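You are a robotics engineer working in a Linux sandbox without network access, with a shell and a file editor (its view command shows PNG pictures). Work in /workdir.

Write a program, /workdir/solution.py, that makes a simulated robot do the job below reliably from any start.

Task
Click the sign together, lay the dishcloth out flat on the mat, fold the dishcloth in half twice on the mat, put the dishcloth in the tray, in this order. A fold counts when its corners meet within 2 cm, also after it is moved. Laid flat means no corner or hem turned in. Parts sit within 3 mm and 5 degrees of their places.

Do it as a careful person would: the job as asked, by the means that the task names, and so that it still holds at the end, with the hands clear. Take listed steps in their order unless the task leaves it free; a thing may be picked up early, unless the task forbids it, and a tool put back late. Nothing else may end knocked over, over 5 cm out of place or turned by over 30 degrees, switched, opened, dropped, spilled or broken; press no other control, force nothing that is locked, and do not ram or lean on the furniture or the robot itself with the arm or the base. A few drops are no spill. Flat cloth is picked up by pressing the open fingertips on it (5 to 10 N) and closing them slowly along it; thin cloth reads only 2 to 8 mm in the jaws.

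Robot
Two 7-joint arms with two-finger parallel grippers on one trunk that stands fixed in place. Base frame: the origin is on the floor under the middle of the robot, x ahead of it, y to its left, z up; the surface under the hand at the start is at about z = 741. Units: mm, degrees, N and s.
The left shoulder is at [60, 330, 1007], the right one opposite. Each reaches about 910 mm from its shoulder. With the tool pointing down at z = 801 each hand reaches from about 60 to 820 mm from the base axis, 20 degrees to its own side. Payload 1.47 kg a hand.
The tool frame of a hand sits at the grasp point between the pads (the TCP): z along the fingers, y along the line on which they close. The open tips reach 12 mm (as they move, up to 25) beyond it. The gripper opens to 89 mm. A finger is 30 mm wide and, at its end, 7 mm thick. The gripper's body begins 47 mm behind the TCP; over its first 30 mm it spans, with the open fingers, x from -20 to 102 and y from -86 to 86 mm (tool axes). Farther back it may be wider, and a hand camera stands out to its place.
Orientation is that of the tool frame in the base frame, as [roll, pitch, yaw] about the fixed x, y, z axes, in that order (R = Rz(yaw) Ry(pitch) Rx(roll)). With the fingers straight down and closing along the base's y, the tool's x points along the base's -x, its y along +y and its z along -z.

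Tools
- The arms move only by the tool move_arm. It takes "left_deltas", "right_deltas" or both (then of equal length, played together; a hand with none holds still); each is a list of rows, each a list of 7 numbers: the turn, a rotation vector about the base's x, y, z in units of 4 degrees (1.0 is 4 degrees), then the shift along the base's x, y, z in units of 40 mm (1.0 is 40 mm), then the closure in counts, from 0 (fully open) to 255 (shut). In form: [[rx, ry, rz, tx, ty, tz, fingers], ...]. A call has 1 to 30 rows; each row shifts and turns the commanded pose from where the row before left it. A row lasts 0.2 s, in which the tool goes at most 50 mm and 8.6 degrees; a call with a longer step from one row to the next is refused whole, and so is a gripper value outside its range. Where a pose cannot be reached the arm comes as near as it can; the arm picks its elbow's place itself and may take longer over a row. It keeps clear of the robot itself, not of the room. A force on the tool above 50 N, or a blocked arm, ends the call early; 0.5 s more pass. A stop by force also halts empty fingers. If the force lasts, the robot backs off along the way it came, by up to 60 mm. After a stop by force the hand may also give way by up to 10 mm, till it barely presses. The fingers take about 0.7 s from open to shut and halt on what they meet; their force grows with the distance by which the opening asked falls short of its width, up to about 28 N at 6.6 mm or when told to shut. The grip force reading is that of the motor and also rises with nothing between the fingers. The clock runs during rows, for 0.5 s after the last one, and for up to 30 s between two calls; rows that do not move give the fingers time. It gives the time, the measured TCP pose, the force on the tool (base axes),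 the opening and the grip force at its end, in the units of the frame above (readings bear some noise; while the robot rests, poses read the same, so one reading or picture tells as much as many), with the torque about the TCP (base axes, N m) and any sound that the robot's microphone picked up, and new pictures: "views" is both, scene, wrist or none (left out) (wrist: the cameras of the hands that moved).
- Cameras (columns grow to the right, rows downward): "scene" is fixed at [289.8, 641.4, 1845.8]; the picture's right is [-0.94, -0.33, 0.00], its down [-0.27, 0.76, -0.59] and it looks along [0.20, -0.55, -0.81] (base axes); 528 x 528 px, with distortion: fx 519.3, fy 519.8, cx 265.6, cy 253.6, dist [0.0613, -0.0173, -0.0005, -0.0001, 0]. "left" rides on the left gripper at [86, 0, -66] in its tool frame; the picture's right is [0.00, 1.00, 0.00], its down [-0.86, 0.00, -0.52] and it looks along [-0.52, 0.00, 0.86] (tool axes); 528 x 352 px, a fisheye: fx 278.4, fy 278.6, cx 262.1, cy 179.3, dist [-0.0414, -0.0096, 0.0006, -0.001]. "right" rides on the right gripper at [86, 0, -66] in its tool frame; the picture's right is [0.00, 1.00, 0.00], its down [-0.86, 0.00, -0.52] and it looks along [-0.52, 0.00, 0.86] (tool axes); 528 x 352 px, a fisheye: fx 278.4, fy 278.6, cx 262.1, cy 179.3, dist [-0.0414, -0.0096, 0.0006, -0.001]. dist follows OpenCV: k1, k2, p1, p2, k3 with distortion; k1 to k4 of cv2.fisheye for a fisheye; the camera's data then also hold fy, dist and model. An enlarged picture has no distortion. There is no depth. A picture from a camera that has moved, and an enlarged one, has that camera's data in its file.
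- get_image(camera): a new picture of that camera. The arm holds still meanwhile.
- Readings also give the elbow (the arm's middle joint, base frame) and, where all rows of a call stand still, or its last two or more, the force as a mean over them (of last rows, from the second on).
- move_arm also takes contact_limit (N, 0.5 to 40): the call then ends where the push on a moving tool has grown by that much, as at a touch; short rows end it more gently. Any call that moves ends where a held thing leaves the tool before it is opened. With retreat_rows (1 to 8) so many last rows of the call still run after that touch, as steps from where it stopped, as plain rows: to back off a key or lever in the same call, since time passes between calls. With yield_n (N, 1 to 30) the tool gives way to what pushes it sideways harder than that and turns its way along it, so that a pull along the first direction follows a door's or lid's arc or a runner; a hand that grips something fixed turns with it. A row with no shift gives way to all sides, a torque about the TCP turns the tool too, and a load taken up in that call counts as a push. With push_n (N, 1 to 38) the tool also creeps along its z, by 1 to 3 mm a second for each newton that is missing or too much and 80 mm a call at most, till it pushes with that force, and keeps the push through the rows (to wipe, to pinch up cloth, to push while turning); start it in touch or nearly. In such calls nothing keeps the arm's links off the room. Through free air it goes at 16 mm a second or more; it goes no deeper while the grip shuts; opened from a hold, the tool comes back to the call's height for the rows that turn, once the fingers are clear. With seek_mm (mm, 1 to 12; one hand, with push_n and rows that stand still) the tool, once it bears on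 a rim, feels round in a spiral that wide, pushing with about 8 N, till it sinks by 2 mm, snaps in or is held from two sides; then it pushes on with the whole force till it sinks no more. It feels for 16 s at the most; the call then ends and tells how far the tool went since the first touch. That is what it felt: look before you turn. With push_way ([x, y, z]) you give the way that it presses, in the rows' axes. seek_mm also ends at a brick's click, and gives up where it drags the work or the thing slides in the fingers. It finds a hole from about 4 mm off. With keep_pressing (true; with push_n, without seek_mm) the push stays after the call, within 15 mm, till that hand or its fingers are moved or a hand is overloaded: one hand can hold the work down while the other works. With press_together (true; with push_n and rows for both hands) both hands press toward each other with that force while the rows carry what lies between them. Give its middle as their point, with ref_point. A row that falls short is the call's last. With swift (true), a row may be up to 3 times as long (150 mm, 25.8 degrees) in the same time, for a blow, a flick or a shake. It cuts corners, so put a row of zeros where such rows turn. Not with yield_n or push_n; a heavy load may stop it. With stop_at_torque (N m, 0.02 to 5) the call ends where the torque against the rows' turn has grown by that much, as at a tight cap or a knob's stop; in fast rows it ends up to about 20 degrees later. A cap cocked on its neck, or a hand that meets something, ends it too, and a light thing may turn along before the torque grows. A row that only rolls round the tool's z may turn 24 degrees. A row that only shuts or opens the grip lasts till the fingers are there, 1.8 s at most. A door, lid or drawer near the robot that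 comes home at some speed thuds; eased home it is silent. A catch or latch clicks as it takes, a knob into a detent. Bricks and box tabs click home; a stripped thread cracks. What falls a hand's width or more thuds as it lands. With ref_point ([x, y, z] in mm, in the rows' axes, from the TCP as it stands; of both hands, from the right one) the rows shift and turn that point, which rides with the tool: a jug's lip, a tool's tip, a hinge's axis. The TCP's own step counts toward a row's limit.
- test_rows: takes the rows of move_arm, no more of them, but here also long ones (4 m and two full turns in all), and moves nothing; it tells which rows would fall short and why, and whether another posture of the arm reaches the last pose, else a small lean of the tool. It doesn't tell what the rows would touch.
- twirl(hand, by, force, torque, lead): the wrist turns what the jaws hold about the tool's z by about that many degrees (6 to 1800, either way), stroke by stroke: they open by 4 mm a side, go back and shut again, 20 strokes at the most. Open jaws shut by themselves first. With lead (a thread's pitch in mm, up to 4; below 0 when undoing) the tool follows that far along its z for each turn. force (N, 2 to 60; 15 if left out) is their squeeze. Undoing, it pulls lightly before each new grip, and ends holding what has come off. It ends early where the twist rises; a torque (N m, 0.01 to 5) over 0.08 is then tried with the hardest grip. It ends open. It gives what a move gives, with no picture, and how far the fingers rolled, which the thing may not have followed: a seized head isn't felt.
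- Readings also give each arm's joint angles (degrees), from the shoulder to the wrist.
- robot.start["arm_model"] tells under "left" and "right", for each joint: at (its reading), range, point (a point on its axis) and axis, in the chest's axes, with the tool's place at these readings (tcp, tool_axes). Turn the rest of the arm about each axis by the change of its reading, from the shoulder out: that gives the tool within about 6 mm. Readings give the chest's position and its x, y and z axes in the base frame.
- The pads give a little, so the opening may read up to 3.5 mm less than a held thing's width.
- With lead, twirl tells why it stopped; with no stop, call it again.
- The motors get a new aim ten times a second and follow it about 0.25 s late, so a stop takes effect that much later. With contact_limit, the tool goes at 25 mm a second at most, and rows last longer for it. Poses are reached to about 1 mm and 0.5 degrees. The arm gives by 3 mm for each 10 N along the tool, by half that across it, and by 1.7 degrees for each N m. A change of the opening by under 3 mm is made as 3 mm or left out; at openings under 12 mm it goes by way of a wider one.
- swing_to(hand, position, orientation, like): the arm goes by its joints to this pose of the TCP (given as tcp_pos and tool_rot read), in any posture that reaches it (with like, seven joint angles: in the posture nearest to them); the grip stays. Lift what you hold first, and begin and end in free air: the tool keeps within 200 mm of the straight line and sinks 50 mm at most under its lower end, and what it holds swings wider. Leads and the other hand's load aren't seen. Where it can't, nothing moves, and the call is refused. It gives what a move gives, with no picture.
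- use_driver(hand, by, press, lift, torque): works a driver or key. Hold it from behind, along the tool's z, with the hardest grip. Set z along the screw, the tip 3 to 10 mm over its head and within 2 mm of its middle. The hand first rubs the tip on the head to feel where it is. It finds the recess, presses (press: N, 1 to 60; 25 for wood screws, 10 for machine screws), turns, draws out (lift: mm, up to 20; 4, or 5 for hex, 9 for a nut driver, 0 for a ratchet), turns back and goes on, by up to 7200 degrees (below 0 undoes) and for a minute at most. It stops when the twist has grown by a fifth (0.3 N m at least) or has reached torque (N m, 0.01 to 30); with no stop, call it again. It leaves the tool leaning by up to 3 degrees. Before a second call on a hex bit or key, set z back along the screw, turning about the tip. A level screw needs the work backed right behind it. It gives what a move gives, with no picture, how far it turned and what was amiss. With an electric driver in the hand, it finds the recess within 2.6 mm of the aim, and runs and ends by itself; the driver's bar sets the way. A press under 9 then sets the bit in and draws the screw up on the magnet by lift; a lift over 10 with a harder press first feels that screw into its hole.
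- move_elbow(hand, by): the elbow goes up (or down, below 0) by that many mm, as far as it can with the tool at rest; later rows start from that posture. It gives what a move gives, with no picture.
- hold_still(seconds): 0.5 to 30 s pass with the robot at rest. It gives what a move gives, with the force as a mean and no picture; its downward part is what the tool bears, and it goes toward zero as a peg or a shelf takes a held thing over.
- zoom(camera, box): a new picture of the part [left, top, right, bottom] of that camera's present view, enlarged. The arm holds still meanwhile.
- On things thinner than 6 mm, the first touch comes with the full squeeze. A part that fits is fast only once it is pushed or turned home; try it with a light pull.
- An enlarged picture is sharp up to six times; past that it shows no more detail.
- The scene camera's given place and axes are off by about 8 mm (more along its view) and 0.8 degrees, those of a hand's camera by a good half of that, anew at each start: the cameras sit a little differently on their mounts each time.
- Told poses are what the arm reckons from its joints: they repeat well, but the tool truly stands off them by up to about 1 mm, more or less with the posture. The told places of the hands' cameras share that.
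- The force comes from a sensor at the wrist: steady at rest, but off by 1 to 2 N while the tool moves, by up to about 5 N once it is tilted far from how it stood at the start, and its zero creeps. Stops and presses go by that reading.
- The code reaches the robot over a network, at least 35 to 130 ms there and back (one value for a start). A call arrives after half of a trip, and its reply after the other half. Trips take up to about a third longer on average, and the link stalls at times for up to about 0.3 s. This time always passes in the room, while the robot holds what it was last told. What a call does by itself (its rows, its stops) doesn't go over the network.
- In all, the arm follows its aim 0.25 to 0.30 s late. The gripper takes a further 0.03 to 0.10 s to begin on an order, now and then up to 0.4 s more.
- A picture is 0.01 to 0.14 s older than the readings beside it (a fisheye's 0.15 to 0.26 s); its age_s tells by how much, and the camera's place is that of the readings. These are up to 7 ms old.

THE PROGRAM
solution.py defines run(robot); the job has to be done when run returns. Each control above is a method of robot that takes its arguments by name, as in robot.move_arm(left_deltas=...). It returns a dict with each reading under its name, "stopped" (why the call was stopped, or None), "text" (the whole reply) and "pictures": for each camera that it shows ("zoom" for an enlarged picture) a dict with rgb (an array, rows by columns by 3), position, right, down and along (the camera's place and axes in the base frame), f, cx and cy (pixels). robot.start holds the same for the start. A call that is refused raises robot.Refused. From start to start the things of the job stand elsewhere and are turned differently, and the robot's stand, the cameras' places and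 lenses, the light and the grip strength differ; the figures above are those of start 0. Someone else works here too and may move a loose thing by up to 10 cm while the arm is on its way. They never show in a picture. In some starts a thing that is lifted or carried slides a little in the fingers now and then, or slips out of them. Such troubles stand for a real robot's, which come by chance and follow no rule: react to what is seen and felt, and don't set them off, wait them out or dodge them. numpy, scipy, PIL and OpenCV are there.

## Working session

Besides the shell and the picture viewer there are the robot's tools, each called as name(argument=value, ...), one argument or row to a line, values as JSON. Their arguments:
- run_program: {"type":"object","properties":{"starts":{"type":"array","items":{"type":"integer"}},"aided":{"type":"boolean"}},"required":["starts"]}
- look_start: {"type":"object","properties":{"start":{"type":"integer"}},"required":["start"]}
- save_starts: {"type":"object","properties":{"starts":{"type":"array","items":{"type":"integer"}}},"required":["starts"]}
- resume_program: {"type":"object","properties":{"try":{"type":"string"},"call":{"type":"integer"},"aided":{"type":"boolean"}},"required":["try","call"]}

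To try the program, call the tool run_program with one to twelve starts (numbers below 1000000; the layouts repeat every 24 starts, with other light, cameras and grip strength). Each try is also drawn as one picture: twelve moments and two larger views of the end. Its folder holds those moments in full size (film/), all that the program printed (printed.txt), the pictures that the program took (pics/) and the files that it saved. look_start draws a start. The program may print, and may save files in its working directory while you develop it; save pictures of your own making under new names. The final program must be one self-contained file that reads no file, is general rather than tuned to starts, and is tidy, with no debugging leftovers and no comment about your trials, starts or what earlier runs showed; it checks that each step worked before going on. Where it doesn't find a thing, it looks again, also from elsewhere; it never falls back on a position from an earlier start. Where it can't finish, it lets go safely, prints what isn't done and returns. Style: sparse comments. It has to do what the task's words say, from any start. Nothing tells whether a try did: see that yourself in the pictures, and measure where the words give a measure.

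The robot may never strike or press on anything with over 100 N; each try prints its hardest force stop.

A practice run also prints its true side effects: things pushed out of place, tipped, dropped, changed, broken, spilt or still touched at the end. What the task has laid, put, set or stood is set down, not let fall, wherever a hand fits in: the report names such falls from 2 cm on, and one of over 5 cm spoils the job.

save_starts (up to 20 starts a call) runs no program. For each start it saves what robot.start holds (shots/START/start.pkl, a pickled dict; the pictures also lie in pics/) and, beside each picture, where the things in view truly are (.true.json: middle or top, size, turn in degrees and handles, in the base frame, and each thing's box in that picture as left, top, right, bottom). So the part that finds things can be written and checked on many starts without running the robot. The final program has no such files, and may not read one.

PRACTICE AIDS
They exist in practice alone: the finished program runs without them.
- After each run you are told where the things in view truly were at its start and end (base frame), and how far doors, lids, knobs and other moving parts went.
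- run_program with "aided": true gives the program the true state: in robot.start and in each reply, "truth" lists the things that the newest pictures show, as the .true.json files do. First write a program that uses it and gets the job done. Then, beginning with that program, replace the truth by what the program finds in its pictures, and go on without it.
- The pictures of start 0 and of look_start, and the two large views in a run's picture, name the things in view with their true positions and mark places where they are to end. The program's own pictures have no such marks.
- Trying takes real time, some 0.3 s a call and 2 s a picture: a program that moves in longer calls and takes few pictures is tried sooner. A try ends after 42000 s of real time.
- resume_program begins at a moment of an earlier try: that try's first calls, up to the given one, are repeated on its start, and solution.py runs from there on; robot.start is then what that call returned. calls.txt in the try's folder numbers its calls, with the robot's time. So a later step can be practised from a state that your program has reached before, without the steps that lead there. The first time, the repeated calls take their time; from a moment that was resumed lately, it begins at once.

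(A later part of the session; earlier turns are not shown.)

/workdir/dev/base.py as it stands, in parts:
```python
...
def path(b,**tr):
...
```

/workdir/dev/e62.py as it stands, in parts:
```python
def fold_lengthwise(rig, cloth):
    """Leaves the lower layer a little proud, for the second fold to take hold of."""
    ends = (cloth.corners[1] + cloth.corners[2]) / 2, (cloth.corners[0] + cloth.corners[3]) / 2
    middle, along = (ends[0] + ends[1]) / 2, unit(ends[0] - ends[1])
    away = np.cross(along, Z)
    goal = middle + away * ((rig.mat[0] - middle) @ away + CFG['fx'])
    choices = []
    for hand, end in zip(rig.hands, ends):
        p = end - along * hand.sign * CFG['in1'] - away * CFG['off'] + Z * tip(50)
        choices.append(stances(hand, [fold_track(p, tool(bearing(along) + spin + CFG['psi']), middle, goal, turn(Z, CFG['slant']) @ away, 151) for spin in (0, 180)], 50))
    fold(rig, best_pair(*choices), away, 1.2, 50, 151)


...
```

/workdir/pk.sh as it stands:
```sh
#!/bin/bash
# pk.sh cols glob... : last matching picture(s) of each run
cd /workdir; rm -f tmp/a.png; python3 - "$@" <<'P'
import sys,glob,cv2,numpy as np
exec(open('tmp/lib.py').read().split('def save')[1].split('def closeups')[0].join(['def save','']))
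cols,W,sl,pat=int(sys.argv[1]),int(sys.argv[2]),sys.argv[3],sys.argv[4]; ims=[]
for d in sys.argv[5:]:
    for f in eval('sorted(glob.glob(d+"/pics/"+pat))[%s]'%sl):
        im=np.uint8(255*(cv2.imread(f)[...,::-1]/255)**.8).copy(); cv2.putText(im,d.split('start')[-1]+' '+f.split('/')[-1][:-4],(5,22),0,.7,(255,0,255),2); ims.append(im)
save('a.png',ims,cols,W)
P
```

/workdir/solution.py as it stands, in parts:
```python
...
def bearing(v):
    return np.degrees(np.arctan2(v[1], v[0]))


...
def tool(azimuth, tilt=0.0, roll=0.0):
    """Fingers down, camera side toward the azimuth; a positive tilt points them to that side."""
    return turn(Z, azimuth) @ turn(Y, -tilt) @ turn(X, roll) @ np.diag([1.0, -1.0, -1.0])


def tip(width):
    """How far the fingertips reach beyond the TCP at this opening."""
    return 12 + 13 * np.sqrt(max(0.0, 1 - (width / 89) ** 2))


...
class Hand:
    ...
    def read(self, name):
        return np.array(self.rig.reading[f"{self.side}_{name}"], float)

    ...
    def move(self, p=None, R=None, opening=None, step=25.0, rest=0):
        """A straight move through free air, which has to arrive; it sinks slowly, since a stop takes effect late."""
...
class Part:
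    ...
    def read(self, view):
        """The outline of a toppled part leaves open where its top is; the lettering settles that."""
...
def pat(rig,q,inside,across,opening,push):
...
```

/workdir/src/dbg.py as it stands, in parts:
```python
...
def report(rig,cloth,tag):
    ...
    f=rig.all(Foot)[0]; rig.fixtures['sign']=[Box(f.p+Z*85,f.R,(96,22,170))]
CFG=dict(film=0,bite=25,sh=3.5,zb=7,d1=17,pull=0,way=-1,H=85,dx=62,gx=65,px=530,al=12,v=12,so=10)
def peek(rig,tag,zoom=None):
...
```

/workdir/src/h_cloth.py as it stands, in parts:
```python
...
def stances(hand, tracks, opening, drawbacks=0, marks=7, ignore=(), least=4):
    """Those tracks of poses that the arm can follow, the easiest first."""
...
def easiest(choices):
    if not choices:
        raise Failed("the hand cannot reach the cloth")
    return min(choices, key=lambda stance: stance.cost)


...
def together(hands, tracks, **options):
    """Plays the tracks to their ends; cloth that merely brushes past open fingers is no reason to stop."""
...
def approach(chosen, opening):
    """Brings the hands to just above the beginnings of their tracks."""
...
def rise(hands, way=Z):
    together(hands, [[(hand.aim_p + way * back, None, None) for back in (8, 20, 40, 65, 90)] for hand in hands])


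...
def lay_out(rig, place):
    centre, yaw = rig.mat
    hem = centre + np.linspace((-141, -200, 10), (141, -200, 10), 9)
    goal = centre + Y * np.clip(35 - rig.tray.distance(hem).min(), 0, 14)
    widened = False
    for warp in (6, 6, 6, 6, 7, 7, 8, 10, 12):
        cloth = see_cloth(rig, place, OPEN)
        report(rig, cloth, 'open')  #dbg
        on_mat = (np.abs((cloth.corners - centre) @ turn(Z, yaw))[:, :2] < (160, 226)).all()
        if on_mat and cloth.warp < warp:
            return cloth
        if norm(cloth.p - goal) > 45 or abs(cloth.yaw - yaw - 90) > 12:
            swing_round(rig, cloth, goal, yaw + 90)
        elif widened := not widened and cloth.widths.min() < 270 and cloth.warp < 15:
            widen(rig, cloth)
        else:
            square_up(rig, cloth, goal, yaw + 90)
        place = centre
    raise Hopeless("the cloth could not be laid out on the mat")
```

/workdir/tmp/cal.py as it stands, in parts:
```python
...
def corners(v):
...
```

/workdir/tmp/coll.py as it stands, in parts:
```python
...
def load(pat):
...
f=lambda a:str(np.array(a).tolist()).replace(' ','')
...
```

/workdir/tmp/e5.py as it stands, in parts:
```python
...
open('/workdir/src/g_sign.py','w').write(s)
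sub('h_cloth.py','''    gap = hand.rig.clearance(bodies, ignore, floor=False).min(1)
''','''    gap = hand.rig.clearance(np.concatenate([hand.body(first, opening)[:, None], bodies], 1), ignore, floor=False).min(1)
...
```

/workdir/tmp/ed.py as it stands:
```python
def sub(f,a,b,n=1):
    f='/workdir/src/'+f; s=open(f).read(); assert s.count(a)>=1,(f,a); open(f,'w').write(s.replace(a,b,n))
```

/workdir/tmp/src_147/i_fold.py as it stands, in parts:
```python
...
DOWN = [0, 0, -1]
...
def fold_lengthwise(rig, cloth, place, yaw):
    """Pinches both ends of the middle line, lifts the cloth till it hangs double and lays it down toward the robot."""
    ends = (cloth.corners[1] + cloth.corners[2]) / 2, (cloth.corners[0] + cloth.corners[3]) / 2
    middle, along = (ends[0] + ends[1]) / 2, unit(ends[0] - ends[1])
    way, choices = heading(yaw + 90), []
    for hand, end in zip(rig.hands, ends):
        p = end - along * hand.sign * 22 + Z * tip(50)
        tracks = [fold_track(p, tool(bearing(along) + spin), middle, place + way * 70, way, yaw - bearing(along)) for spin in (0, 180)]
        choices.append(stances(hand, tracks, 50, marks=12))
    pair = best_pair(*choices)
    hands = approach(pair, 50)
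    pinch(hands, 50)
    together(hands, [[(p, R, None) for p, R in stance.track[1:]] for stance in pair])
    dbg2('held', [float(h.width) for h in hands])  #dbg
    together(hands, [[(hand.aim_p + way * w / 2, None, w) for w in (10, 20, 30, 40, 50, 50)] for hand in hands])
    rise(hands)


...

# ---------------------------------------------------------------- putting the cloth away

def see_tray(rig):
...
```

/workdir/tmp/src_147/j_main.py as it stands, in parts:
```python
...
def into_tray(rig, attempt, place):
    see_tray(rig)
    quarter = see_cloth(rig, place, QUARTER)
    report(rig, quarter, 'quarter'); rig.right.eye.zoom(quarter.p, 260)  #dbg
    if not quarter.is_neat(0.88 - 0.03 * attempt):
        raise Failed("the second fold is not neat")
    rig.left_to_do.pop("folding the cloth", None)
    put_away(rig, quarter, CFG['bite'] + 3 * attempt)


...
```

run_program(
  starts=[72,73,75,76,77,78,79,80],
  aided=true,
)

```text
start 72: the program ran to its end; ended at 442 s after 235 calls; force stops 0; side effects: none; picture: runs/148_start72/film.png
truly, at the start (base frame, mm): card frame middle [678.0, -317.0, 769.0], turned -164.0 degrees; offer card middle [693.0, 149.0, 778.0], turned -87.0 degrees; header clip middle [689.0, 272.0, 755.0], turned 82.0 degrees; sign post middle [685.0, -209.0, 749.0], turned 176.0 degrees; sign post middle [670.0, -111.0, 749.0], turned 98.0 degrees; dishcloth middle [458.0, 253.0, 739.0], its own corners [[316.0, 462.0, 741.0], [273.0, 199.0, 674.0], [592.0, 52.0, 742.0], [691.0, 315.0, 741.0]], 100% lying open; mat top [490.0, -100.0, 741.0], turned -90.0 degrees; show tray top [545.0, -543.0, 744.0], turned -80.0 degrees
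truly, at the end (base frame, mm): card frame middle [678.0, -317.0, 769.0], turned -164.0 degrees; offer card middle [693.0, 149.0, 778.0], turned -87.0 degrees; header clip middle [689.0, 272.0, 755.0], turned 82.0 degrees; sign post middle [685.0, -209.0, 749.0], turned 86.0 degrees; sign post middle [670.0, -111.0, 749.0], turned 98.0 degrees; dishcloth middle [569.0, -518.0, 751.0], its own corners [[619.0, -422.0, 765.0], [615.0, -424.0, 763.0], [612.0, -413.0, 775.0], [615.0, -415.0, 769.0]], 27% lying open; mat top [490.0, -100.0, 741.0], turned -90.0 degrees; show tray top [545.0, -543.0, 744.0], turned -80.0 degrees; tray middle [545.0, -543.0, 771.0], turned -80.0 degrees

start 73: the program ran to its end; ended at 431 s after 235 calls; force stops 0; side effects: none; picture: runs/148_start73/film.png
truly, at the start (base frame, mm): card frame middle [697.0, -111.0, 769.0], turned 155.0 degrees; offer card middle [720.0, 269.0, 778.0], turned -76.0 degrees; header clip middle [720.0, 394.0, 755.0], turned -136.0 degrees; sign post middle [685.0, 221.0, 750.0], turned -93.0 degrees; sign post middle [765.0, 160.0, 749.0], turned -97.0 degrees; dishcloth middle [477.0, 346.0, 741.0], its own corners [[274.0, 496.0, 736.0], [271.0, 214.0, 738.0], [672.0, 204.0, 741.0], [676.0, 479.0, 741.0]], 100% lying open; mat top [490.0, 0.0, 741.0], turned -90.0 degrees; show tray top [533.0, -393.0, 744.0], turned -91.0 degrees; card block middle [718.0, 269.0, 750.0], turned -76.0 degrees; tray middle [533.0, -393.0, 771.0], turned -91.0 degrees; sign foot middle [715.0, 100.0, 752.0], turned -90.0 degrees
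truly, at the end (base frame, mm): card frame middle [697.0, -111.0, 769.0], turned 155.0 degrees; offer card middle [717.0, 269.0, 778.0], turned -75.0 degrees; header clip middle [720.0, 394.0, 755.0], turned -136.0 degrees; sign post middle [637.0, 333.0, 749.0], turned -82.0 degrees; sign post middle [765.0, 160.0, 749.0], turned -97.0 degrees; dishcloth middle [480.0, -372.0, 751.0], its own corners [[536.0, -284.0, 765.0], [533.0, -281.0, 768.0], [532.0, -275.0, 774.0], [535.0, -278.0, 768.0]], 26% lying open; mat top [490.0, 0.0, 741.0], turned -90.0 degrees; show tray top [533.0, -393.0, 744.0], turned -91.0 degrees; tray middle [533.0, -393.0, 771.0], turned -91.0 degrees

start 75: the program ran to its end; ended at 488 s after 255 calls; force stops 0; side effects: none; picture: runs/148_start75/film.png
truly, at the start (base frame, mm): card frame middle [620.0, -316.0, 769.0], turned -156.0 degrees; offer card middle [679.0, 106.0, 778.0], turned -88.0 degrees; header clip middle [637.0, 122.0, 755.0], turned -90.0 degrees; sign post middle [657.0, -143.0, 749.0], turned 165.0 degrees; sign post middle [663.0, -226.0, 749.0], turned -94.0 degrees; dishcloth middle [408.0, 213.0, 740.0], its own corners [[218.0, 345.0, 702.0], [217.0, 64.0, 725.0], [614.0, 87.0, 741.0], [593.0, 368.0, 741.0]], 100% lying open; mat top [440.0, -150.0, 741.0], turned -90.0 degrees; show tray top [544.0, -545.0, 744.0], turned -101.0 degrees; card block middle [677.0, 106.0, 750.0], turned -88.0 degrees; sign foot middle [665.0, -50.0, 752.0], turned -90.0 degrees; leaflet middle [838.0, -18.0, 873.0], turned -98.0 degrees
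truly, at the end (base frame, mm): card frame middle [620.0, -316.0, 769.0], turned -156.0 degrees; offer card middle [679.0, 106.0, 778.0], turned -88.0 degrees; header clip middle [637.0, 122.0, 755.0], turned -90.0 degrees; sign post middle [657.0, -143.0, 749.0], turned 165.0 degrees; sign post middle [663.0, -226.0, 749.0], turned -94.0 degrees; dishcloth middle [484.0, -511.0, 751.0], its own corners [[545.0, -427.0, 778.0], [542.0, -430.0, 769.0], [541.0, -423.0, 777.0], [543.0, -424.0, 774.0]], 26% lying open; mat top [440.0, -150.0, 741.0], turned -90.0 degrees; show tray top [544.0, -545.0, 744.0], turned -101.0 degrees; tray middle [544.0, -545.0, 771.0], turned -101.0 degrees

start 76: the program ran to its end; ended at 437 s after 233 calls; force stops 0; side effects: none; picture: runs/148_start76/film.png
truly, at the start (base frame, mm): card frame middle [619.0, -209.0, 769.0], turned 18.0 degrees; offer card middle [644.0, 78.0, 778.0], turned -92.0 degrees; header clip middle [706.0, 148.0, 755.0], turned 96.0 degrees; sign post middle [659.0, -328.0, 749.0], turned 115.0 degrees; sign post middle [742.0, -320.0, 749.0], turned -153.0 degrees; dishcloth middle [402.0, 270.0, 739.0], its own corners [[249.0, 472.0, 741.0], [223.0, 204.0, 671.0], [547.0, 77.0, 742.0], [631.0, 345.0, 741.0]], 100% lying open; mat top [440.0, -150.0, 741.0], turned -90.0 degrees; show tray top [490.0, -585.0, 744.0], turned -92.0 degrees
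truly, at the end (base frame, mm): card frame middle [621.0, -209.0, 769.0], turned 19.0 degrees; offer card middle [644.0, 78.0, 778.0], turned -92.0 degrees; header clip middle [706.0, 148.0, 755.0], turned 96.0 degrees; sign post middle [659.0, -328.0, 749.0], turned 115.0 degrees; sign post middle [742.0, -320.0, 749.0], turned -153.0 degrees; dishcloth middle [431.0, -570.0, 750.0], its own corners [[503.0, -482.0, 756.0], [505.0, -484.0, 750.0], [507.0, -481.0, 749.0], [510.0, -488.0, 745.0]], 27% lying open; mat top [440.0, -150.0, 741.0], turned -90.0 degrees; show tray top [490.0, -585.0, 744.0], turned -92.0 degrees; tray middle [490.0, -585.0, 771.0], turned -92.0 degrees

start 77: the program ran to its end; ended at 313 s after 168 calls; force stops 0; side effects: none; picture: runs/148_start77/film.png
truly, at the start (base frame, mm): card frame middle [683.0, -55.0, 768.0], turned -178.0 degrees; offer card middle [697.0, 162.0, 778.0], turned -103.0 degrees; header clip middle [634.0, 251.0, 755.0], turned 95.0 degrees; sign post middle [738.0, -223.0, 749.0], turned 125.0 degrees; sign post middle [677.0, -166.0, 749.0], turned -86.0 degrees; dishcloth middle [400.0, 307.0, 739.0], its own corners [[221.0, 406.0, 675.0], [227.0, 132.0, 738.0], [622.0, 213.0, 741.0], [561.0, 488.0, 741.0]], 100% lying open; mat top [440.0, -50.0, 741.0], turned -90.0 degrees; show tray top [524.0, -487.0, 744.0], turned -81.0 degrees; sign foot middle [665.0, 50.0, 752.0], turned -90.0 degrees; card block middle [696.0, 162.0, 750.0], turned -103.0 degrees; tray middle [524.0, -487.0, 771.0], turned -81.0 degrees
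truly, at the end (base frame, mm): card frame middle [683.0, -55.0, 768.0], turned -178.0 degrees; offer card middle [697.0, 162.0, 778.0], turned -103.0 degrees; header clip middle [634.0, 251.0, 755.0], turned 95.0 degrees; sign post middle [738.0, -223.0, 749.0], turned 125.0 degrees; sign post middle [677.0, -166.0, 749.0], turned -86.0 degrees; dishcloth middle [521.0, -469.0, 750.0], its own corners [[577.0, -371.0, 759.0], [577.0, -376.0, 755.0], [565.0, -363.0, 772.0], [567.0, -365.0, 766.0]], 27% lying open; mat top [440.0, -50.0, 741.0], turned -90.0 degrees; show tray top [524.0, -487.0, 744.0], turned -81.0 degrees; tray middle [524.0, -487.0, 771.0], turned -81.0 degrees

start 78: the program ran to its end; ended at 419 s after 223 calls; force stops 0; side effects: none; picture: runs/148_start78/film.png
truly, at the start (base frame, mm): card frame middle [730.0, -184.0, 768.0], turned 11.0 degrees; offer card middle [705.0, 273.0, 778.0], turned -88.0 degrees; header clip middle [632.0, 271.0, 755.0], turned 58.0 degrees; sign post middle [732.0, 163.0, 749.0], turned -108.0 degrees; sign post middle [698.0, 32.0, 749.0], turned -12.0 degrees; dishcloth middle [421.0, 375.0, 740.0], its own corners [[241.0, 553.0, 741.0], [213.0, 275.0, 709.0], [593.0, 205.0, 742.0], [638.0, 483.0, 741.0]], 100% lying open; mat top [440.0, 50.0, 741.0], turned -90.0 degrees; show tray top [475.0, -394.0, 744.0], turned -90.0 degrees; tray middle [475.0, -394.0, 771.0], turned -90.0 degrees; sign foot middle [665.0, 150.0, 752.0], turned -90.0 degrees; card block middle [703.0, 273.0, 750.0], turned -88.0 degrees
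truly, at the end (base frame, mm): card frame middle [730.0, -184.0, 768.0], turned 11.0 degrees; offer card middle [705.0, 273.0, 778.0], turned -88.0 degrees; header clip middle [632.0, 271.0, 755.0], turned 58.0 degrees; sign post middle [732.0, 163.0, 749.0], turned -108.0 degrees; sign post middle [698.0, 32.0, 749.0], turned -12.0 degrees; dishcloth middle [435.0, -376.0, 750.0], its own corners [[487.0, -283.0, 764.0], [478.0, -281.0, 771.0], [481.0, -278.0, 774.0], [482.0, -279.0, 769.0]], 26% lying open; mat top [440.0, 50.0, 741.0], turned -90.0 degrees; show tray top [475.0, -394.0, 744.0], turned -90.0 degrees; tray middle [475.0, -394.0, 771.0], turned -90.0 degrees

start 79: the program ran to its end; ended at 343 s after 178 calls; force stops 0; side effects: none; picture: runs/148_start79/film.png
truly, at the start (base frame, mm): card frame middle [712.0, -244.0, 768.0], turned 175.0 degrees; offer card middle [581.0, 219.0, 778.0], turned -60.0 degrees; header clip middle [592.0, 334.0, 755.0], turned -137.0 degrees; sign post middle [651.0, -147.0, 749.0], turned -98.0 degrees; sign post middle [597.0, -94.0, 749.0], turned 95.0 degrees; dishcloth middle [361.0, 337.0, 739.0], its own corners [[212.0, 542.0, 741.0], [173.0, 276.0, 679.0], [502.0, 141.0, 742.0], [592.0, 407.0, 741.0]], 100% lying open; mat top [390.0, -50.0, 741.0], turned -90.0 degrees; show tray top [499.0, -434.0, 744.0], turned -95.0 degrees; card block middle [579.0, 218.0, 750.0], turned -60.0 degrees; sign foot middle [615.0, 50.0, 752.0], turned -90.0 degrees; leaflet middle [812.0, 90.0, 873.0], turned -90.0 degrees
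truly, at the end (base frame, mm): card frame middle [712.0, -244.0, 768.0], turned 175.0 degrees; offer card middle [581.0, 219.0, 778.0], turned -60.0 degrees; header clip middle [585.0, 335.0, 755.0], turned -144.0 degrees; sign post middle [651.0, -147.0, 749.0], turned -98.0 degrees; sign post middle [597.0, -94.0, 749.0], turned 95.0 degrees; dishcloth middle [439.0, -411.0, 751.0], its own corners [[500.0, -324.0, 762.0], [493.0, -323.0, 766.0], [488.0, -314.0, 777.0], [491.0, -316.0, 773.0]], 27% lying open; mat top [390.0, -50.0, 741.0], turned -90.0 degrees; show tray top [499.0, -434.0, 744.0], turned -95.0 degrees; tray middle [499.0, -434.0, 771.0], turned -95.0 degrees

start 80: the program ran to its end; ended at 439 s after 231 calls; force stops 0; side effects: none; picture: runs/148_start80/film.png
truly, at the start (base frame, mm): card frame middle [684.0, -127.0, 768.0], turned -114.0 degrees; offer card middle [679.0, 257.0, 778.0], turned -88.0 degrees; header clip middle [702.0, 403.0, 755.0], turned 6.0 degrees; sign post middle [610.0, 261.0, 749.0], turned -27.0 degrees; sign post middle [803.0, -183.0, 749.0], turned 130.0 degrees; dishcloth middle [409.0, 314.0, 740.0], its own corners [[273.0, 526.0, 741.0], [222.0, 265.0, 677.0], [545.0, 121.0, 742.0], [633.0, 347.0, 741.0]], 97% lying open; mat top [440.0, 0.0, 741.0], turned -90.0 degrees; show tray top [522.0, -421.0, 744.0], turned -87.0 degrees; card block middle [677.0, 256.0, 750.0], turned -88.0 degrees; sign foot middle [665.0, 100.0, 752.0], turned -90.0 degrees; tray middle [522.0, -421.0, 771.0], turned -87.0 degrees
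truly, at the end (base frame, mm): card frame middle [684.0, -127.0, 768.0], turned -114.0 degrees; offer card middle [679.0, 257.0, 778.0], turned -88.0 degrees; header clip middle [702.0, 403.0, 755.0], turned 6.0 degrees; sign post middle [610.0, 261.0, 749.0], turned -27.0 degrees; sign post middle [803.0, -183.0, 749.0], turned 130.0 degrees; dishcloth middle [461.0, -408.0, 750.0], its own corners [[523.0, -313.0, 759.0], [523.0, -317.0, 754.0], [513.0, -307.0, 768.0], [513.0, -310.0, 760.0]], 27% lying open; mat top [440.0, 0.0, 741.0], turned -90.0 degrees; show tray top [522.0, -421.0, 744.0], turned -87.0 degrees; tray middle [522.0, -421.0, 771.0], turned -87.0 degrees
```

```bash
cd /workdir; for d in runs/148_*; do echo == $d; grep -E "^#[0-9]+ (open m|strip m|quarter2? m|tray m|brushed|scoop|draw|pressed|patted|patfail|z |FAILED|no side)" $d/log.txt | cut -d' ' -f2- | cut -c1-130; done
```

```text
== runs/148_start72
open m0.87 a0.90 yaw -22 at [-32,350] warp 3 err 53 w [287,284]
open m0.92 a0.96 yaw 88 at [-6,0] warp 3 err 4 w [284,281]
draw (1, 2) [[0,30],[0,30],[0,-30],[0,-30]] [8.0, 0.2]
open m0.82 a0.90 yaw 88 at [-6,2] warp 26 err 5 w [285,230]
draw (1, 0) [[1,-11],[11,-30],[5,22],[-4,-14]] [0.1, 0.0]
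open m0.92 a0.96 yaw 88 at [6,4] warp 7 err 3 w [283,272]
draw (2, 3) [[-2,-1],[0,0],[3,11],[0,-2]] [0.0, 0.0]
open m0.94 a0.97 yaw 90 at [2,6] warp 3 err 2 w [280,280]
strip m0.93 a0.99 yaw 102 B-T left,right [-1,-3] [6,-7]
scoop 8.2 6.5
brushed [[-1,-4,-1],[7,-4,2],[14,-4,13]] y204
quarter m0.98 a1.04 yaw 105 [[-1,-4,-1],[7,-3,2],[14,-3,13]] SPREAD 21
z 3.8 [-1.  -1.4  5.8]
pressed [[-2,-5,0],[7,-3,1],[13,-2,2]] y205
patted0 [[-2,-4,-1],[7,-3,2],[5,-4,7]] y204
z 4.1 [-1.9  1.3  8.2]
pressed [[-2,-5,0],[7,-3,1],[5,-5,2]] y204
patted60 [[-1,-4,-1],[7,-3,2],[5,-5,7]] y204
quarter2 m0.98 a1.04 yaw 105 [[-1,-4,-1],[7,-3,2],[5,-5,7]] SPREAD 10
scoop 7.1 4.8
tray m0.92 a0.97 yaw 102 [[-2,-3,-6],[-1,-11,-12],[-5,-10,-10]] SPREAD 17
== runs/148_start73
open m0.87 a0.90 yaw -2 at [-14,344] warp 14 err 17 w [280,274]
open m0.94 a0.97 yaw 88 at [2,8] warp 6 err 4 w [285,280]
draw (2, 3) [[-6,-4],[-2,5],[-5,7],[-4,-7]] [0.0, 0.0]
open m0.94 a0.97 yaw 90 at [2,8] warp 4 err 5 w [282,282]
draw (0, 3) [[0,30],[0,30],[0,-30],[0,-30]] [8.3, 0.1]
open m0.82 a0.91 yaw 90 at [0,6] warp 18 err 33 w [256,285]
draw (1, 0) [[-8,-28],[1,3],[7,0],[-9,-2]] [0.1, 0.0]
open m0.94 a0.97 yaw 91 at [6,2] warp 5 err 3 w [276,279]
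strip m0.94 a0.99 yaw 92 B-T left,right [-1,-6] [5,-8]
scoop 6.5 5.6
brushed [[-1,-6,-1],[0,-4,2],[5,-10,17]] y221
quarter m0.96 a1.01 yaw 94 [[-1,-6,-1],[0,-4,2],[6,-12,19]] SPREAD 23
z 3.4 [-1.   1.4  8.1]
pressed [[-1,-6,-1],[0,-5,1],[9,-7,2]] y221
patted60 [[-1,-6,-1],[0,-4,2],[9,-7,9]] y221
z 3.4 [-1.3  0.5  6.1]
pressed [[0,-7,-1],[0,-5,1],[7,-8,2]] y221
patted0 [[-1,-7,-1],[-1,-5,2],[7,-8,9]] y221
quarter2 m0.95 a1.01 yaw 94 [[-1,-7,-1],[-1,-5,2],[7,-8,9]] SPREAD 13
scoop 6.5 3.7
tray m0.92 a0.98 yaw 98 [[-3,-3,-6],[0,-6,-6],[-3,-9,-9]] SPREAD 13
== runs/148_start75
open m0.83 a0.85 yaw 4 at [-34,358] warp 8 err 21 w [275,279]
open m0.94 a0.97 yaw 88 at [-4,20] warp 1 err 2 w [282,280]
draw (1, 2) [[0,30],[0,30],[0,-30],[0,-30]] [8.0, 0.2]
open m0.81 a0.90 yaw 88 at [-6,24] warp 18 err 30 w [283,251]
draw (1, 0) [[-7,-11],[3,-32],[1,-1],[-9,-12]] [0.1, 0.1]
open m0.93 a0.97 yaw 88 at [6,18] warp 6 err 6 w [277,277]
draw (2, 3) [[-1,-6],[4,6],[4,11],[2,-1]] [0.0, 2.1]
open m0.94 a0.97 yaw 90 at [0,22] warp 4 err 4 w [278,281]
strip m0.92 a0.98 yaw 94 B-T left,right [-2,-6] [1,-12]
scoop 7.9 6.3
brushed [[-2,-5,-1],[4,-7,2],[7,10,6]] y197
quarter m0.94 a1.00 yaw 96 [[-1,-6,0],[4,-8,3],[9,4,11]] SPREAD 18
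z 3.8 [-1.7 -0.5  6.5]
pressed [[-1,-5,-1],[3,-7,1],[8,5,2]] y197
patted0 [[-1,-5,0],[3,-7,3],[8,5,10]] y197
z 3.7 [-1.5  1.9  8.8]
pressed [[-1,-5,-1],[4,-8,1],[9,5,2]] y196
patted60 [[-1,-5,0],[4,-7,3],[9,5,10]] y196
quarter2 m0.94 a0.99 yaw 96 [[-1,-5,0],[4,-7,3],[9,5,10]] SPREAD 17
scoop 5.3 5.0
tray m0.86 a0.92 yaw 92 [[-2,-1,-3],[-1,-7,-8],[-4,-4,1]] SPREAD 11
== runs/148_start76
open m0.85 a0.87 yaw -18 at [-36,418] warp 7 err 56 w [291,286]
open m0.93 a0.97 yaw 86 at [-4,2] warp 3 err 6 w [286,281]
draw (1, 2) [[0,30],[0,30],[0,-30],[0,-30]] [8.0, 0.2]
open m0.83 a0.91 yaw 86 at [-4,2] warp 26 err 7 w [287,232]
draw (1, 0) [[4,-13],[12,-24],[4,26],[-6,-18]] [0.1, 0.0]
open m0.93 a0.97 yaw 88 at [8,6] warp 8 err 5 w [285,272]
draw (2, 3) [[-2,1],[-2,2],[5,12],[0,-2]] [0.0, 2.3]
open m0.95 a0.98 yaw 88 at [2,8] warp 3 err 5 w [282,283]
strip m0.94 a0.99 yaw 90 B-T left,right [-2,-2] [5,-8]
scoop 7.6 5.9
brushed [[-1,-2,-1],[0,-2,2],[5,12,6]] y195
quarter m0.96 a1.01 yaw 90 [[-1,-2,-1],[-1,-2,2],[10,9,10]] SPREAD 19
z 3.3 [-1.8 -2.5  8.6]
pressed [[-1,-3,-1],[-1,-3,1],[9,9,2]] y196
patted60 [[-1,-2,-1],[-1,-2,2],[9,9,8]] y195
z 3.0 [-0.7  0.8  5.8]
pressed [[-1,-3,-1],[-2,-3,1],[8,9,1]] y195
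patted0 [[-1,-2,-1],[-1,-2,2],[9,9,7]] y195
quarter2 m0.96 a1.01 yaw 90 [[-1,-2,-1],[-1,-2,2],[9,9,7]] SPREAD 17
scoop 12.5 4.0
tray m0.96 a1.01 yaw 82 [[-4,-7,-4],[2,-3,1],[4,-2,7]] SPREAD 14
== runs/148_start77
open m0.82 a0.84 yaw 12 at [-40,354] warp 5 err 45 w [274,281]
open m0.95 a0.98 yaw 89 at [0,0] warp 4 err 6 w [284,283]
strip m0.95 a1.00 yaw 102 B-T left,right [-1,-5] [6,-7]
scoop 7.1 6.5
brushed [[0,-6,-1],[1,-5,2],[4,8,5]] y204
quarter m0.97 a1.02 yaw 105 [[1,-6,-1],[0,-5,2],[5,3,9]] SPREAD 15
z 3.6 [-2.9 -2.5 15.2]
pressed [[-1,-5,-1],[0,-5,1],[5,4,4]] y206
patted0 [[-1,-5,-1],[0,-5,2],[5,4,8]] y204
z 3.1 [-1.9 -2.8 15.3]
pressed [[-1,-5,-1],[-1,-4,1],[4,4,1]] y206
patted0 [[0,-5,-1],[0,-4,2],[5,4,7]] y205
quarter2 m0.96 a1.02 yaw 105 [[0,-5,-1],[0,-4,2],[5,4,7]] SPREAD 13
scoop 7.1 4.8
tray m0.94 a1.01 yaw 100 [[-2,-2,-6],[-10,-15,-17],[-10,-10,-13]] SPREAD 25
== runs/148_start78
open m0.87 a0.89 yaw -10 at [-20,322] warp 8 err 14 w [271,283]
open m0.94 a0.98 yaw 88 at [0,2] warp 3 err 3 w [284,281]
draw (0, 3) [[0,30],[0,30],[0,-30],[0,-30]] [7.7, 0.1]
open m0.83 a0.91 yaw 88 at [-2,0] warp 17 err 30 w [255,285]
draw (1, 0) [[1,-34],[9,3],[9,-1],[-5,-7]] [0.1, 0.0]
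open m0.94 a0.97 yaw 91 at [6,2] warp 4 err 3 w [275,283]
strip m0.94 a0.99 yaw 92 B-T left,right [1,-4] [5,-5]
scoop 6.4 5.6
brushed [[1,-4,-2],[6,2,1],[9,-3,13]] y218
quarter m0.96 a1.00 yaw 95 [[1,-4,-2],[6,3,0],[9,-5,17]] SPREAD 21
z 2.8 [-2.9  0.9 14.5]
pressed [[1,-3,-1],[6,3,1],[10,-8,2]] y217
patted0 [[2,-4,-2],[6,3,0],[10,-7,10]] y218
z 3.8 [-1.8  0.9 13.2]
pressed [[1,-4,-1],[6,3,2],[8,-5,3]] y217
patted0 [[1,-3,-2],[6,3,1],[8,-5,8]] y217
quarter2 m0.95 a1.00 yaw 94 [[1,-3,-2],[6,2,1],[8,-5,8]] SPREAD 13
scoop 6.4 3.6
tray m0.92 a0.98 yaw 100 [[-1,-1,-5],[3,-2,-3],[-5,-6,-10]] SPREAD 13
== runs/148_start79
open m0.88 a0.90 yaw -20 at [-30,386] warp 5 err 49 w [284,287]
open m0.93 a0.96 yaw 90 at [0,10] warp 3 err 3 w [283,280]
strip m0.91 a0.98 yaw 96 B-T left,right [-2,-2] [4,-6]
scoop 8.4 6.3
brushed [[-2,-3,-1],[4,-2,2],[8,-7,10]] y192
quarter m0.96 a1.01 yaw 98 [[-2,-3,-1],[4,-1,2],[8,-7,10]] SPREAD 15
z 3.9 [-1.1  0.1  6.2]
pressed [[-2,-2,0],[4,-1,1],[7,-6,2]] y191
patted0 [[-2,-2,-1],[5,-1,2],[8,-6,6]] y191
z 3.5 [-0.8 -0.9  8. ]
pressed [[-2,-2,0],[5,-1,1],[8,-6,3]] y192
patted60 [[-2,-3,-1],[5,-1,2],[8,-7,7]] y192
quarter2 m0.96 a1.01 yaw 96 [[-2,-3,-1],[5,-1,2],[8,-7,7]] SPREAD 13
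scoop 8.1 4.5
tray m0.91 a0.97 yaw 96 [[-3,-2,-4],[-4,-9,-11],[-11,-11,-15]] SPREAD 22
== runs/148_start80
open m0.83 a0.87 yaw -24 at [-32,312] warp 19 err 55 w [283,246]
open m0.92 a0.96 yaw 90 at [0,2] warp 13 err 7 w [287,268]
draw (1, 2) [[0,-17],[0,-17],[0,17],[0,17]] [0.1, 7.7]
open m0.92 a0.95 yaw 93 at [-6,4] warp 8 err 7 w [285,278]
draw (1, 0) [[-13,0],[-11,-18],[16,-13],[9,-2]] [0.0, 0.0]
open m0.94 a0.97 yaw 90 at [2,0] warp 8 err 7 w [285,278]
draw (2, 3) [[0,-2],[1,2],[14,7],[8,-4]] [0.2, 0.3]
open m0.94 a0.97 yaw 90 at [0,10] warp 5 err 7 w [283,281]
strip m0.93 a1.00 yaw 94 B-T left,right [2,-6] [3,-6]
scoop 7.6 6.4
brushed [[3,-7,-1],[2,-5,2],[8,10,5]] y202
quarter m0.97 a1.01 yaw 98 [[3,-7,-1],[2,-5,2],[8,3,9]] SPREAD 15
z 3.6 [-0.9 -1.2  7.7]
pressed [[3,-6,-1],[2,-5,1],[8,4,2]] y202
patted60 [[3,-6,-1],[2,-5,2],[8,4,8]] y202
z 4.3 [-1.6  0.2  6.2]
pressed [[3,-7,-1],[2,-6,1],[8,3,2]] y202
patted0 [[3,-7,-1],[2,-6,2],[8,3,8]] y202
quarter2 m0.96 a1.01 yaw 98 [[3,-7,-1],[2,-6,2],[8,3,8]] SPREAD 14
scoop 7.6 6.4
tray m0.92 a1.00 yaw 96 [[0,-3,-8],[-9,-11,-14],[-9,-7,-9]] SPREAD 20
```

```bash
cd /workdir
cat > tmp/c2.py <<'E'
import sys; sys.path.insert(0,'/workdir/tmp')
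from coll import *
rows=[]
for r in sys.argv[1:]:
  for o in load(r):
    if 'tray' not in o or 'quarter' not in o or len(o['sc'])<2: continue
    d=o['tray'][1]-o['quarter'][1]
    rows.append((o['cfg'].get('bite','-'),o['cfg'].get('so','-'),o['run'],o['sc'][-1],int(d[0]),int(np.sign(d[1]+d[2])*np.hypot(d[1],d[2])),f(o['quarter'][1]),o['quarteryaw']))
for r in sorted(rows,key=lambda r:(str(r[0]),r[3][1])): print(*r)
E
python3 tmp/c2.py 131 135 136 142 143 148 | cut -c1-80
```

```text
- 20 131:77 (6.5, 3.1) 0 -3 [-1,3,2] 90
- 0 131:78 (4.1, 3.2) 2 -6 [1,5,2] 92
- - 142:115 (3.6, 3.2) 5 -8 [-4,7,1] 90
- - 142:79 (6.3, 3.3) -2 -7 [7,-1,2] 98
- - 142:91 (4.2, 3.4) 4 0 [-5,0,1] 90
- 20 131:75 (13.2, 3.6) -1 -4 [2,2,1] 102
- 0 131:80 (4.0, 3.6) 1 -2 [0,-1,2] 98
- - 142:103 (6.5, 3.6) 0 -6 [8,6,1] 98
- - 142:85 (6.0, 3.6) 5 -4 [9,1,3] 102
- - 148:78 (6.4, 3.6) -3 -5 [6,3,0] 95
- - 142:73 (3.7, 3.7) 2 -3 [-2,1,3] 94
- - 143:73 (6.8, 3.7) 0 -6 [2,-6,2] 95
- - 148:73 (6.5, 3.7) 0 -8 [0,-4,2] 94
- 20 131:79 (3.9, 3.9) -4 -8 [1,6,2] 102
- - 143:79 (8.4, 3.9) -7 -13 [8,-3,1] 98
- - 143:82 (6.9, 3.9) -11 -15 [12,-1,2] 98
- - 143:90 (4.8, 4.0) -3 -7 [10,-3,3] 97
- - 148:76 (12.5, 4.0) 3 -1 [-1,-2,2] 90
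- - 142:95 (6.8, 4.3) -4 -13 [6,-2,4] 90
- - 143:75 (6.9, 4.3) 2 0 [13,-2,1] 98
- - 143:78 (7.1, 4.3) -2 -7 [13,-2,2] 96
- - 143:94 (8.2, 4.3) -8 -16 [10,-6,2] 98
- - 142:74 (4.8, 4.4) -7 -13 [6,-2,1] 100
- - 143:74 (6.0, 4.4) -13 -15 [19,0,2] 102
- - 143:85 (4.8, 4.4) -8 -15 [10,-2,2] 100
- - 142:98 (8.7, 4.5) -2 -8 [35,8,11] 104
- - 148:79 (8.1, 4.5) -8 -15 [4,-1,2] 98
- - 143:91 (6.1, 4.6) -1 -8 [10,-3,2] 90
- - 148:72 (7.1, 4.8) -8 -16 [7,-3,2] 105
- - 148:77 (7.1, 4.8) -10 -21 [0,-5,2] 105
- - 148:75 (5.3, 5.0) -5 -11 [4,-8,3] 96
- -20 131:72 (6.1, 5.1) 0 -5 [4,-2,1] 104
- - 143:72 (6.1, 5.1) -8 -16 [8,-5,2] 106
- - 143:76 (6.9, 5.9) -9 -19 [2,-1,2] 92
- - 148:80 (7.6, 6.4) -11 -17 [2,-5,2] 98
- -20 131:91 (11.8, 8.0) 0 -2 [-5,0,1] 90
- - 142:99 (12.4, 9.6) -2 -20 [2,21,8] 98
- -20 131:74 (12.4, 11.5) 6 -4 [-12,0,1] 94
- -20 131:86 (13.3, 12.4) 1 -3 [2,-4,2] 102
- - 142:75 (12.9, 12.5) -2 -2 [4,0,2] 98
- 0 131:82 (13.5, 13.2) -3 -3 [2,0,2] 92
18 - 135:74 (2.1, 2.1) -5 -11 [11,9,0] 104
18 - 135:79 (6.3, 2.1) 0 -8 [7,8,1] 98
18 - 135:80 (7.2, 4.0) -8 -14 [6,-4,2] 99
18 - 135:76 (6.9, 5.3) -1 -11 [0,-1,2] 92
22 - 135:78 (7.1, 2.8) 9 -7 [5,6,1] 96
22 - 135:77 (6.5, 3.1) 2 -7 [5,-4,3] 112
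22 - 135:72 (7.1, 4.4) -4 -16 [3,-5,2] 105
22 - 135:82 (7.2, 5.7) 5 -3 [4,4,2] 98
24 - 136:90 (4.0, 3.2) 3 -10 [-2,0,2] 98
24 - 136:76 (5.9, 3.6) 2 -7 [-4,2,1] 90
24 - 136:87 (6.4, 4.5) -26 -32 [0,3,2] 106
24 - 136:74 (8.5, 5.5) -1 0 [-4,2,2] 102
24 - 136:94 (6.6, 6.2) -11 -16 [0,-3,2] 96
24 - 136:75 (9.6, 6.9) -1 8 [-5,5,1] 96
26 - 135:75 (6.3, 4.0) 4 0 [7,7,1] 98
26 - 135:90 (4.4, 4.4) 1 -4 [3,3,1] 98
26 - 135:91 (6.8, 4.6) -1 -5 [9,6,1] 90
26 - 135:86 (5.6, 4.7) -3 -12 [6,-3,1] 105
26.5 - 136:91 (4.6, 4.2) -9 -15 [-7,-1,0] 94
26.5 - 136:79 (6.3, 4.5) -13 34 [7,35,-1] 100
26.5 - 136:89 (4.7, 4.7) -2 -10 [-3,4,2] 92
26.5 - 136:78 (12.0, 5.6) -3 -5 [-8,10,0] 100
26.5 - 136:83 (7.1, 5.6) 6 -6 [-19,24,-2] 100
26.5 - 136:72 (13.6, 13.3) -2 -6 [4,3,1] 106
```

```bash
cd /workdir; ./pk.sh 4 1700 "-4:" "*_zoom.png" runs/148_start77 runs/148_start78; python3 - <<'P'
import cv2,glob,numpy as np
a=cv2.imread('/workdir/tmp/a.png'); print(a.shape)
P
```

```text
(850, 1700, 3)
```

View /workdir/tmp/a.png

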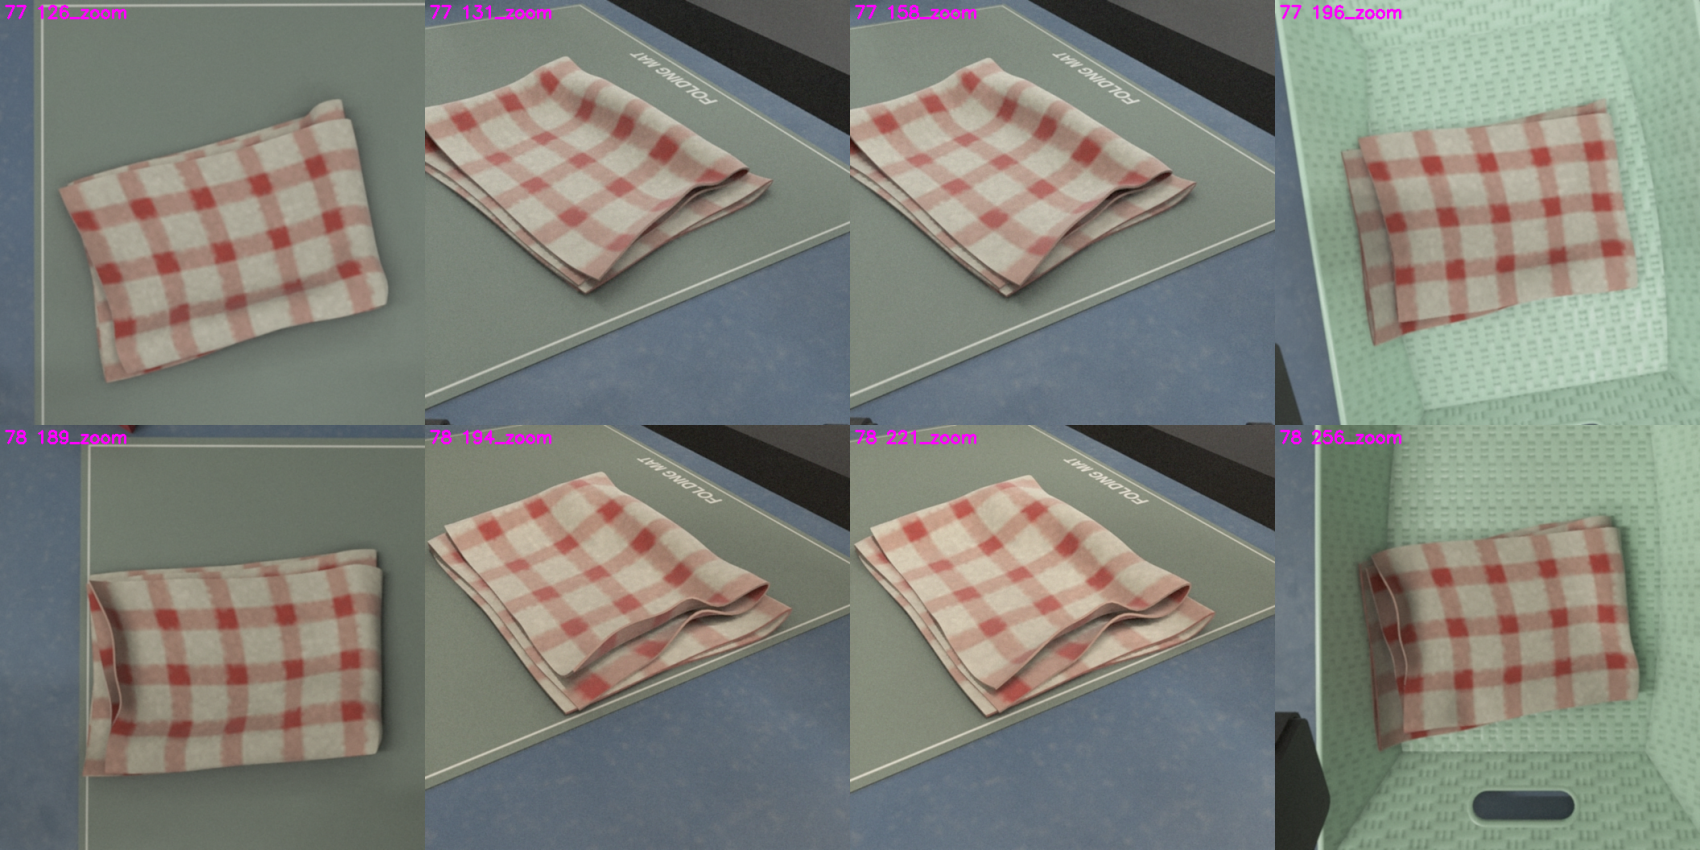

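```bash
cd /workdir; cat > tmp/c2.py <<'E'
import sys; sys.path.insert(0,'/workdir/tmp')
from coll import *
for r in sys.argv[1:]:
  for o in load(r):
    if 'tray' not in o or 'quarter' not in o or len(o['sc'])<2: continue
    d=o['tray'][1]-o['quarter'][1]
    print(o['run'],','.join('%s%s'%kv for kv in o['cfg'].items() if kv[0]!='pats'),'%.1f/%.1f'%o['sc'][-1],'shift',int(d[0]),int(np.sign(d[1]+d[2])*np.hypot(d[1],d[2])),f(o['quarter'][1]),f(o['tray'][1]),o['quarteryaw'],o['trayyaw'],o['trayS'])
E
python3 tmp/c2.py 131 132 134 | cut -c1-130; ls tmp | grep src_; diff <(sed -n '/^def scoop/,/^def flip_track/p;/^def ways_over/,$p' tmp/src_132/i_fold.py) <(sed -n '/^def scoop/,/^def flip_track/p;/^def ways_over/,$p' src/i_fold.py) | grep -v "#dbg" | cut -c1-220; grep -h "^CFG=" tmp/src_132/dbg.py runs/131_start72/*.py 2>/dev/null; ls runs/131_start72 | head
```

```text
131:72 al12,so-20,H80,v20 6.1/5.1 shift 0 -5 [4,-2,1] [4,-4,-4] 104 100 15
131:74 al0,so-20,H100,v20 12.4/11.5 shift 6 -4 [-12,0,1] [-6,-3,-2] 94 92 12
131:75 al12,so20,H120,v20 13.2/3.6 shift -1 -4 [2,2,1] [1,-2,0] 102 98 10
131:77 al0,so20,H80,v10 6.5/3.1 shift 0 -3 [-1,3,2] [-1,0,2] 90 102 10
131:78 al0,so0,H120,v20 4.1/3.2 shift 2 -6 [1,5,2] [3,-1,2] 92 90 24
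131:79 al12,so20,H100,v20 3.9/3.9 shift -4 -8 [1,6,2] [-3,-2,2] 102 106 9
131:80 al12,so0,H100,v10 4.0/3.6 shift 1 -2 [0,-1,2] [1,-3,1] 98 96 9
131:82 al0,so0,H80,v20 13.5/13.2 shift -3 -3 [2,0,2] [-1,-2,-1] 92 96 12
131:86 al12,so-20,H120,v10 13.3/12.4 shift 1 -3 [2,-4,2] [3,-5,-1] 102 90 14
131:91 al0,so-20,H120,v10 11.8/8.0 shift 0 -2 [-5,0,1] [-5,-1,-1] 90 82 19
132:84  14.0/13.5 shift -5 -8 [3,7,0] [-2,-1,2] 96 96 15
132:86  7.8/4.3 shift -10 -12 [6,-2,2] [-4,-8,-9] 104 100 12
132:88  6.4/4.4 shift -6 -10 [6,-1,1] [0,-6,-8] 102 100 10
132:89  6.8/3.7 shift 3 -7 [4,8,8] [7,3,3] 90 95 14
132:90  5.2/4.0 shift 4 -4 [0,3,1] [4,-1,1] 98 98 10
132:91  11.8/10.6 shift -12 -22 [24,25,-3] [12,7,11] 94 85 25
132:94  7.0/5.9 shift -11 -13 [8,0,1] [-3,-8,-10] 100 94 15
132:95  6.5/5.9 shift -11 -15 [8,-1,2] [-3,-10,-11] 92 92 15
134:121  3.9/3.9 shift 5 -7 [-5,4,6] [0,-2,1] 94 98 8
134:122  11.7/10.9 shift -5 0 [-7,8,0] [-12,2,6] 106 96 35
134:123  13.3/10.4 shift -3 -5 [-6,6,1] [-9,1,4] 102 92 20
134:124  12.9/7.6 shift -7 -14 [-14,-4,0] [-21,-7,-14] 90 94 31
134:125  6.7/4.5 shift -8 -15 [-1,1,2] [-9,-8,-11] 105 104 20
134:126  6.5/4.6 shift -2 -11 [-3,3,1] [-5,-5,-7] 95 90 23
134:128  5.6/4.5 shift -4 -10 [-9,-6,1] [-13,-9,-9] 98 98 18
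134:129  7.2/4.8 shift -11 -13 [-2,-3,0] [-13,-8,-12] 102 96 20
134:130  7.0/6.1 shift -7 -14 [-5,-5,1] [-12,-11,-12] 100 100 21
134:131  5.5/4.3 shift 2 -8 [-4,5,8] [-2,-1,2] 105 105 7
src_132
src_141
src_144
src_145
src_146
src_147
17a18,21
18a23
23c28,29
<     if hand.width < 0.6 * thickness:
---
>     if hand.width < 0.78 * thickness:
53,55c59,60
<     with hollow_tray(rig) as tray:
<         tracks, drawbacks = zip(*ways_over(tray, p - outward * (bite / 2 + 7) + Z * 30, outward))
<         stance = easiest(stances(hand, [[(p, track[0][1]), *track] for track in tracks], 34, np.array(drawbacks), 24))
---
>     tracks, drawbacks = zip(*ways_over(rig.tray, p - outward * (bite / 2 + 7) + Z * 30, outward))
>     stance = easiest(stances(hand, [[(p, track[0][1]), *track] for track in tracks], 34, np.array(drawbacks), 24))
65c70
<     hand.move(at(tray.centre, 960), tool(bearing(hand.aim_R[:, 0])))
---
>     hand.move(at(rig.tray.centre, 960), tool(bearing(hand.aim_R[:, 0])))
CFG=dict(sh=8,zb=7,d1=21,pull=0,way=-1,H=85,dx=62,gx=35,px=530,al=12,v=12,so=10)
CFG=dict(sh=5,zb=7,d1=20,pull=0,way=-1,H=100,dx=62,gx=35,px=530,al=0,v=10,so=0)
calls.txt
film
film.png
log.txt
printed.txt
solution.py
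state.pkl
```

```bash
cd /workdir
cd tmp; python3 - <<'P'
from ed import sub
sub('h_cloth.py','''    widened = False
    for warp in (6, 6, 6, 6, 7, 7, 8, 10, 12):''','''    for step, warp in enumerate((6, 6, 6, 6, 7, 7, 8, 10, 12)):''')
sub('h_cloth.py','''elif widened := not widened and cloth.widths.min() < 270 and cloth.warp < 15:''','''elif step % 2 == 0 and cloth.widths.min() < 270:''')
sub('i_fold.py','''# ---------------------------------------------------------------- putting the cloth away
''','''def pat(rig, quarter):
    """Presses down the upper corner and the hem beside it, which the grip has left bent."""
    p = quarter.corners[1] + quarter.R @ (-15, 42, tip(50) + 22)
    tracks = [[(p, tool(quarter.yaw + spin)), (p - Z * 18, tool(quarter.yaw + spin))] for spin in (0, 180)]
    hands = approach([easiest([stance for hand in rig.hands for stance in stances(hand, tracks, 50, marks=2)])], 50)
    hands[0].move(p - Z * 12, step=3)
    together(hands, [[(None, None, None)] * 12], push_n=12, push_way=DOWN)
    rise(hands)


# ---------------------------------------------------------------- putting the cloth away
''')
sub('j_main.py','''    rig.left_to_do.pop("folding the cloth", None)
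''','''    pat(rig, quarter)
    report(rig, quarter, 'quarter')  #dbg
    rig.left_to_do.pop("folding the cloth", None)
''')
sub('i_fold.py',"tool(bearing(along) + spin), middle","tool(bearing(along) + spin + CFG['psi']), middle")
sub('dbg.py',"CFG=dict(film=0,","CFG=dict(film=0,psi=0,")
P
cd ..; cat > dev/cfgs.txt <<'E'
72 so=22,bite=25
73 so=22,bite=30,psi=6
74 so=0,bite=25,psi=-6
75 so=-22,bite=25
76 so=22,bite=25,psi=6
77 so=22,bite=30
78 so=0,bite=25
79 so=22,bite=25,psi=-6
80 so=22,bite=30
82 so=-22,bite=30
83 so=0,bite=30,psi=6
85 so=22,bite=25,psi=-6
E
./mk.sh e69; python3 -c "import ast;ast.parse(open('solution.py').read())"
```

```text
(no output)
```

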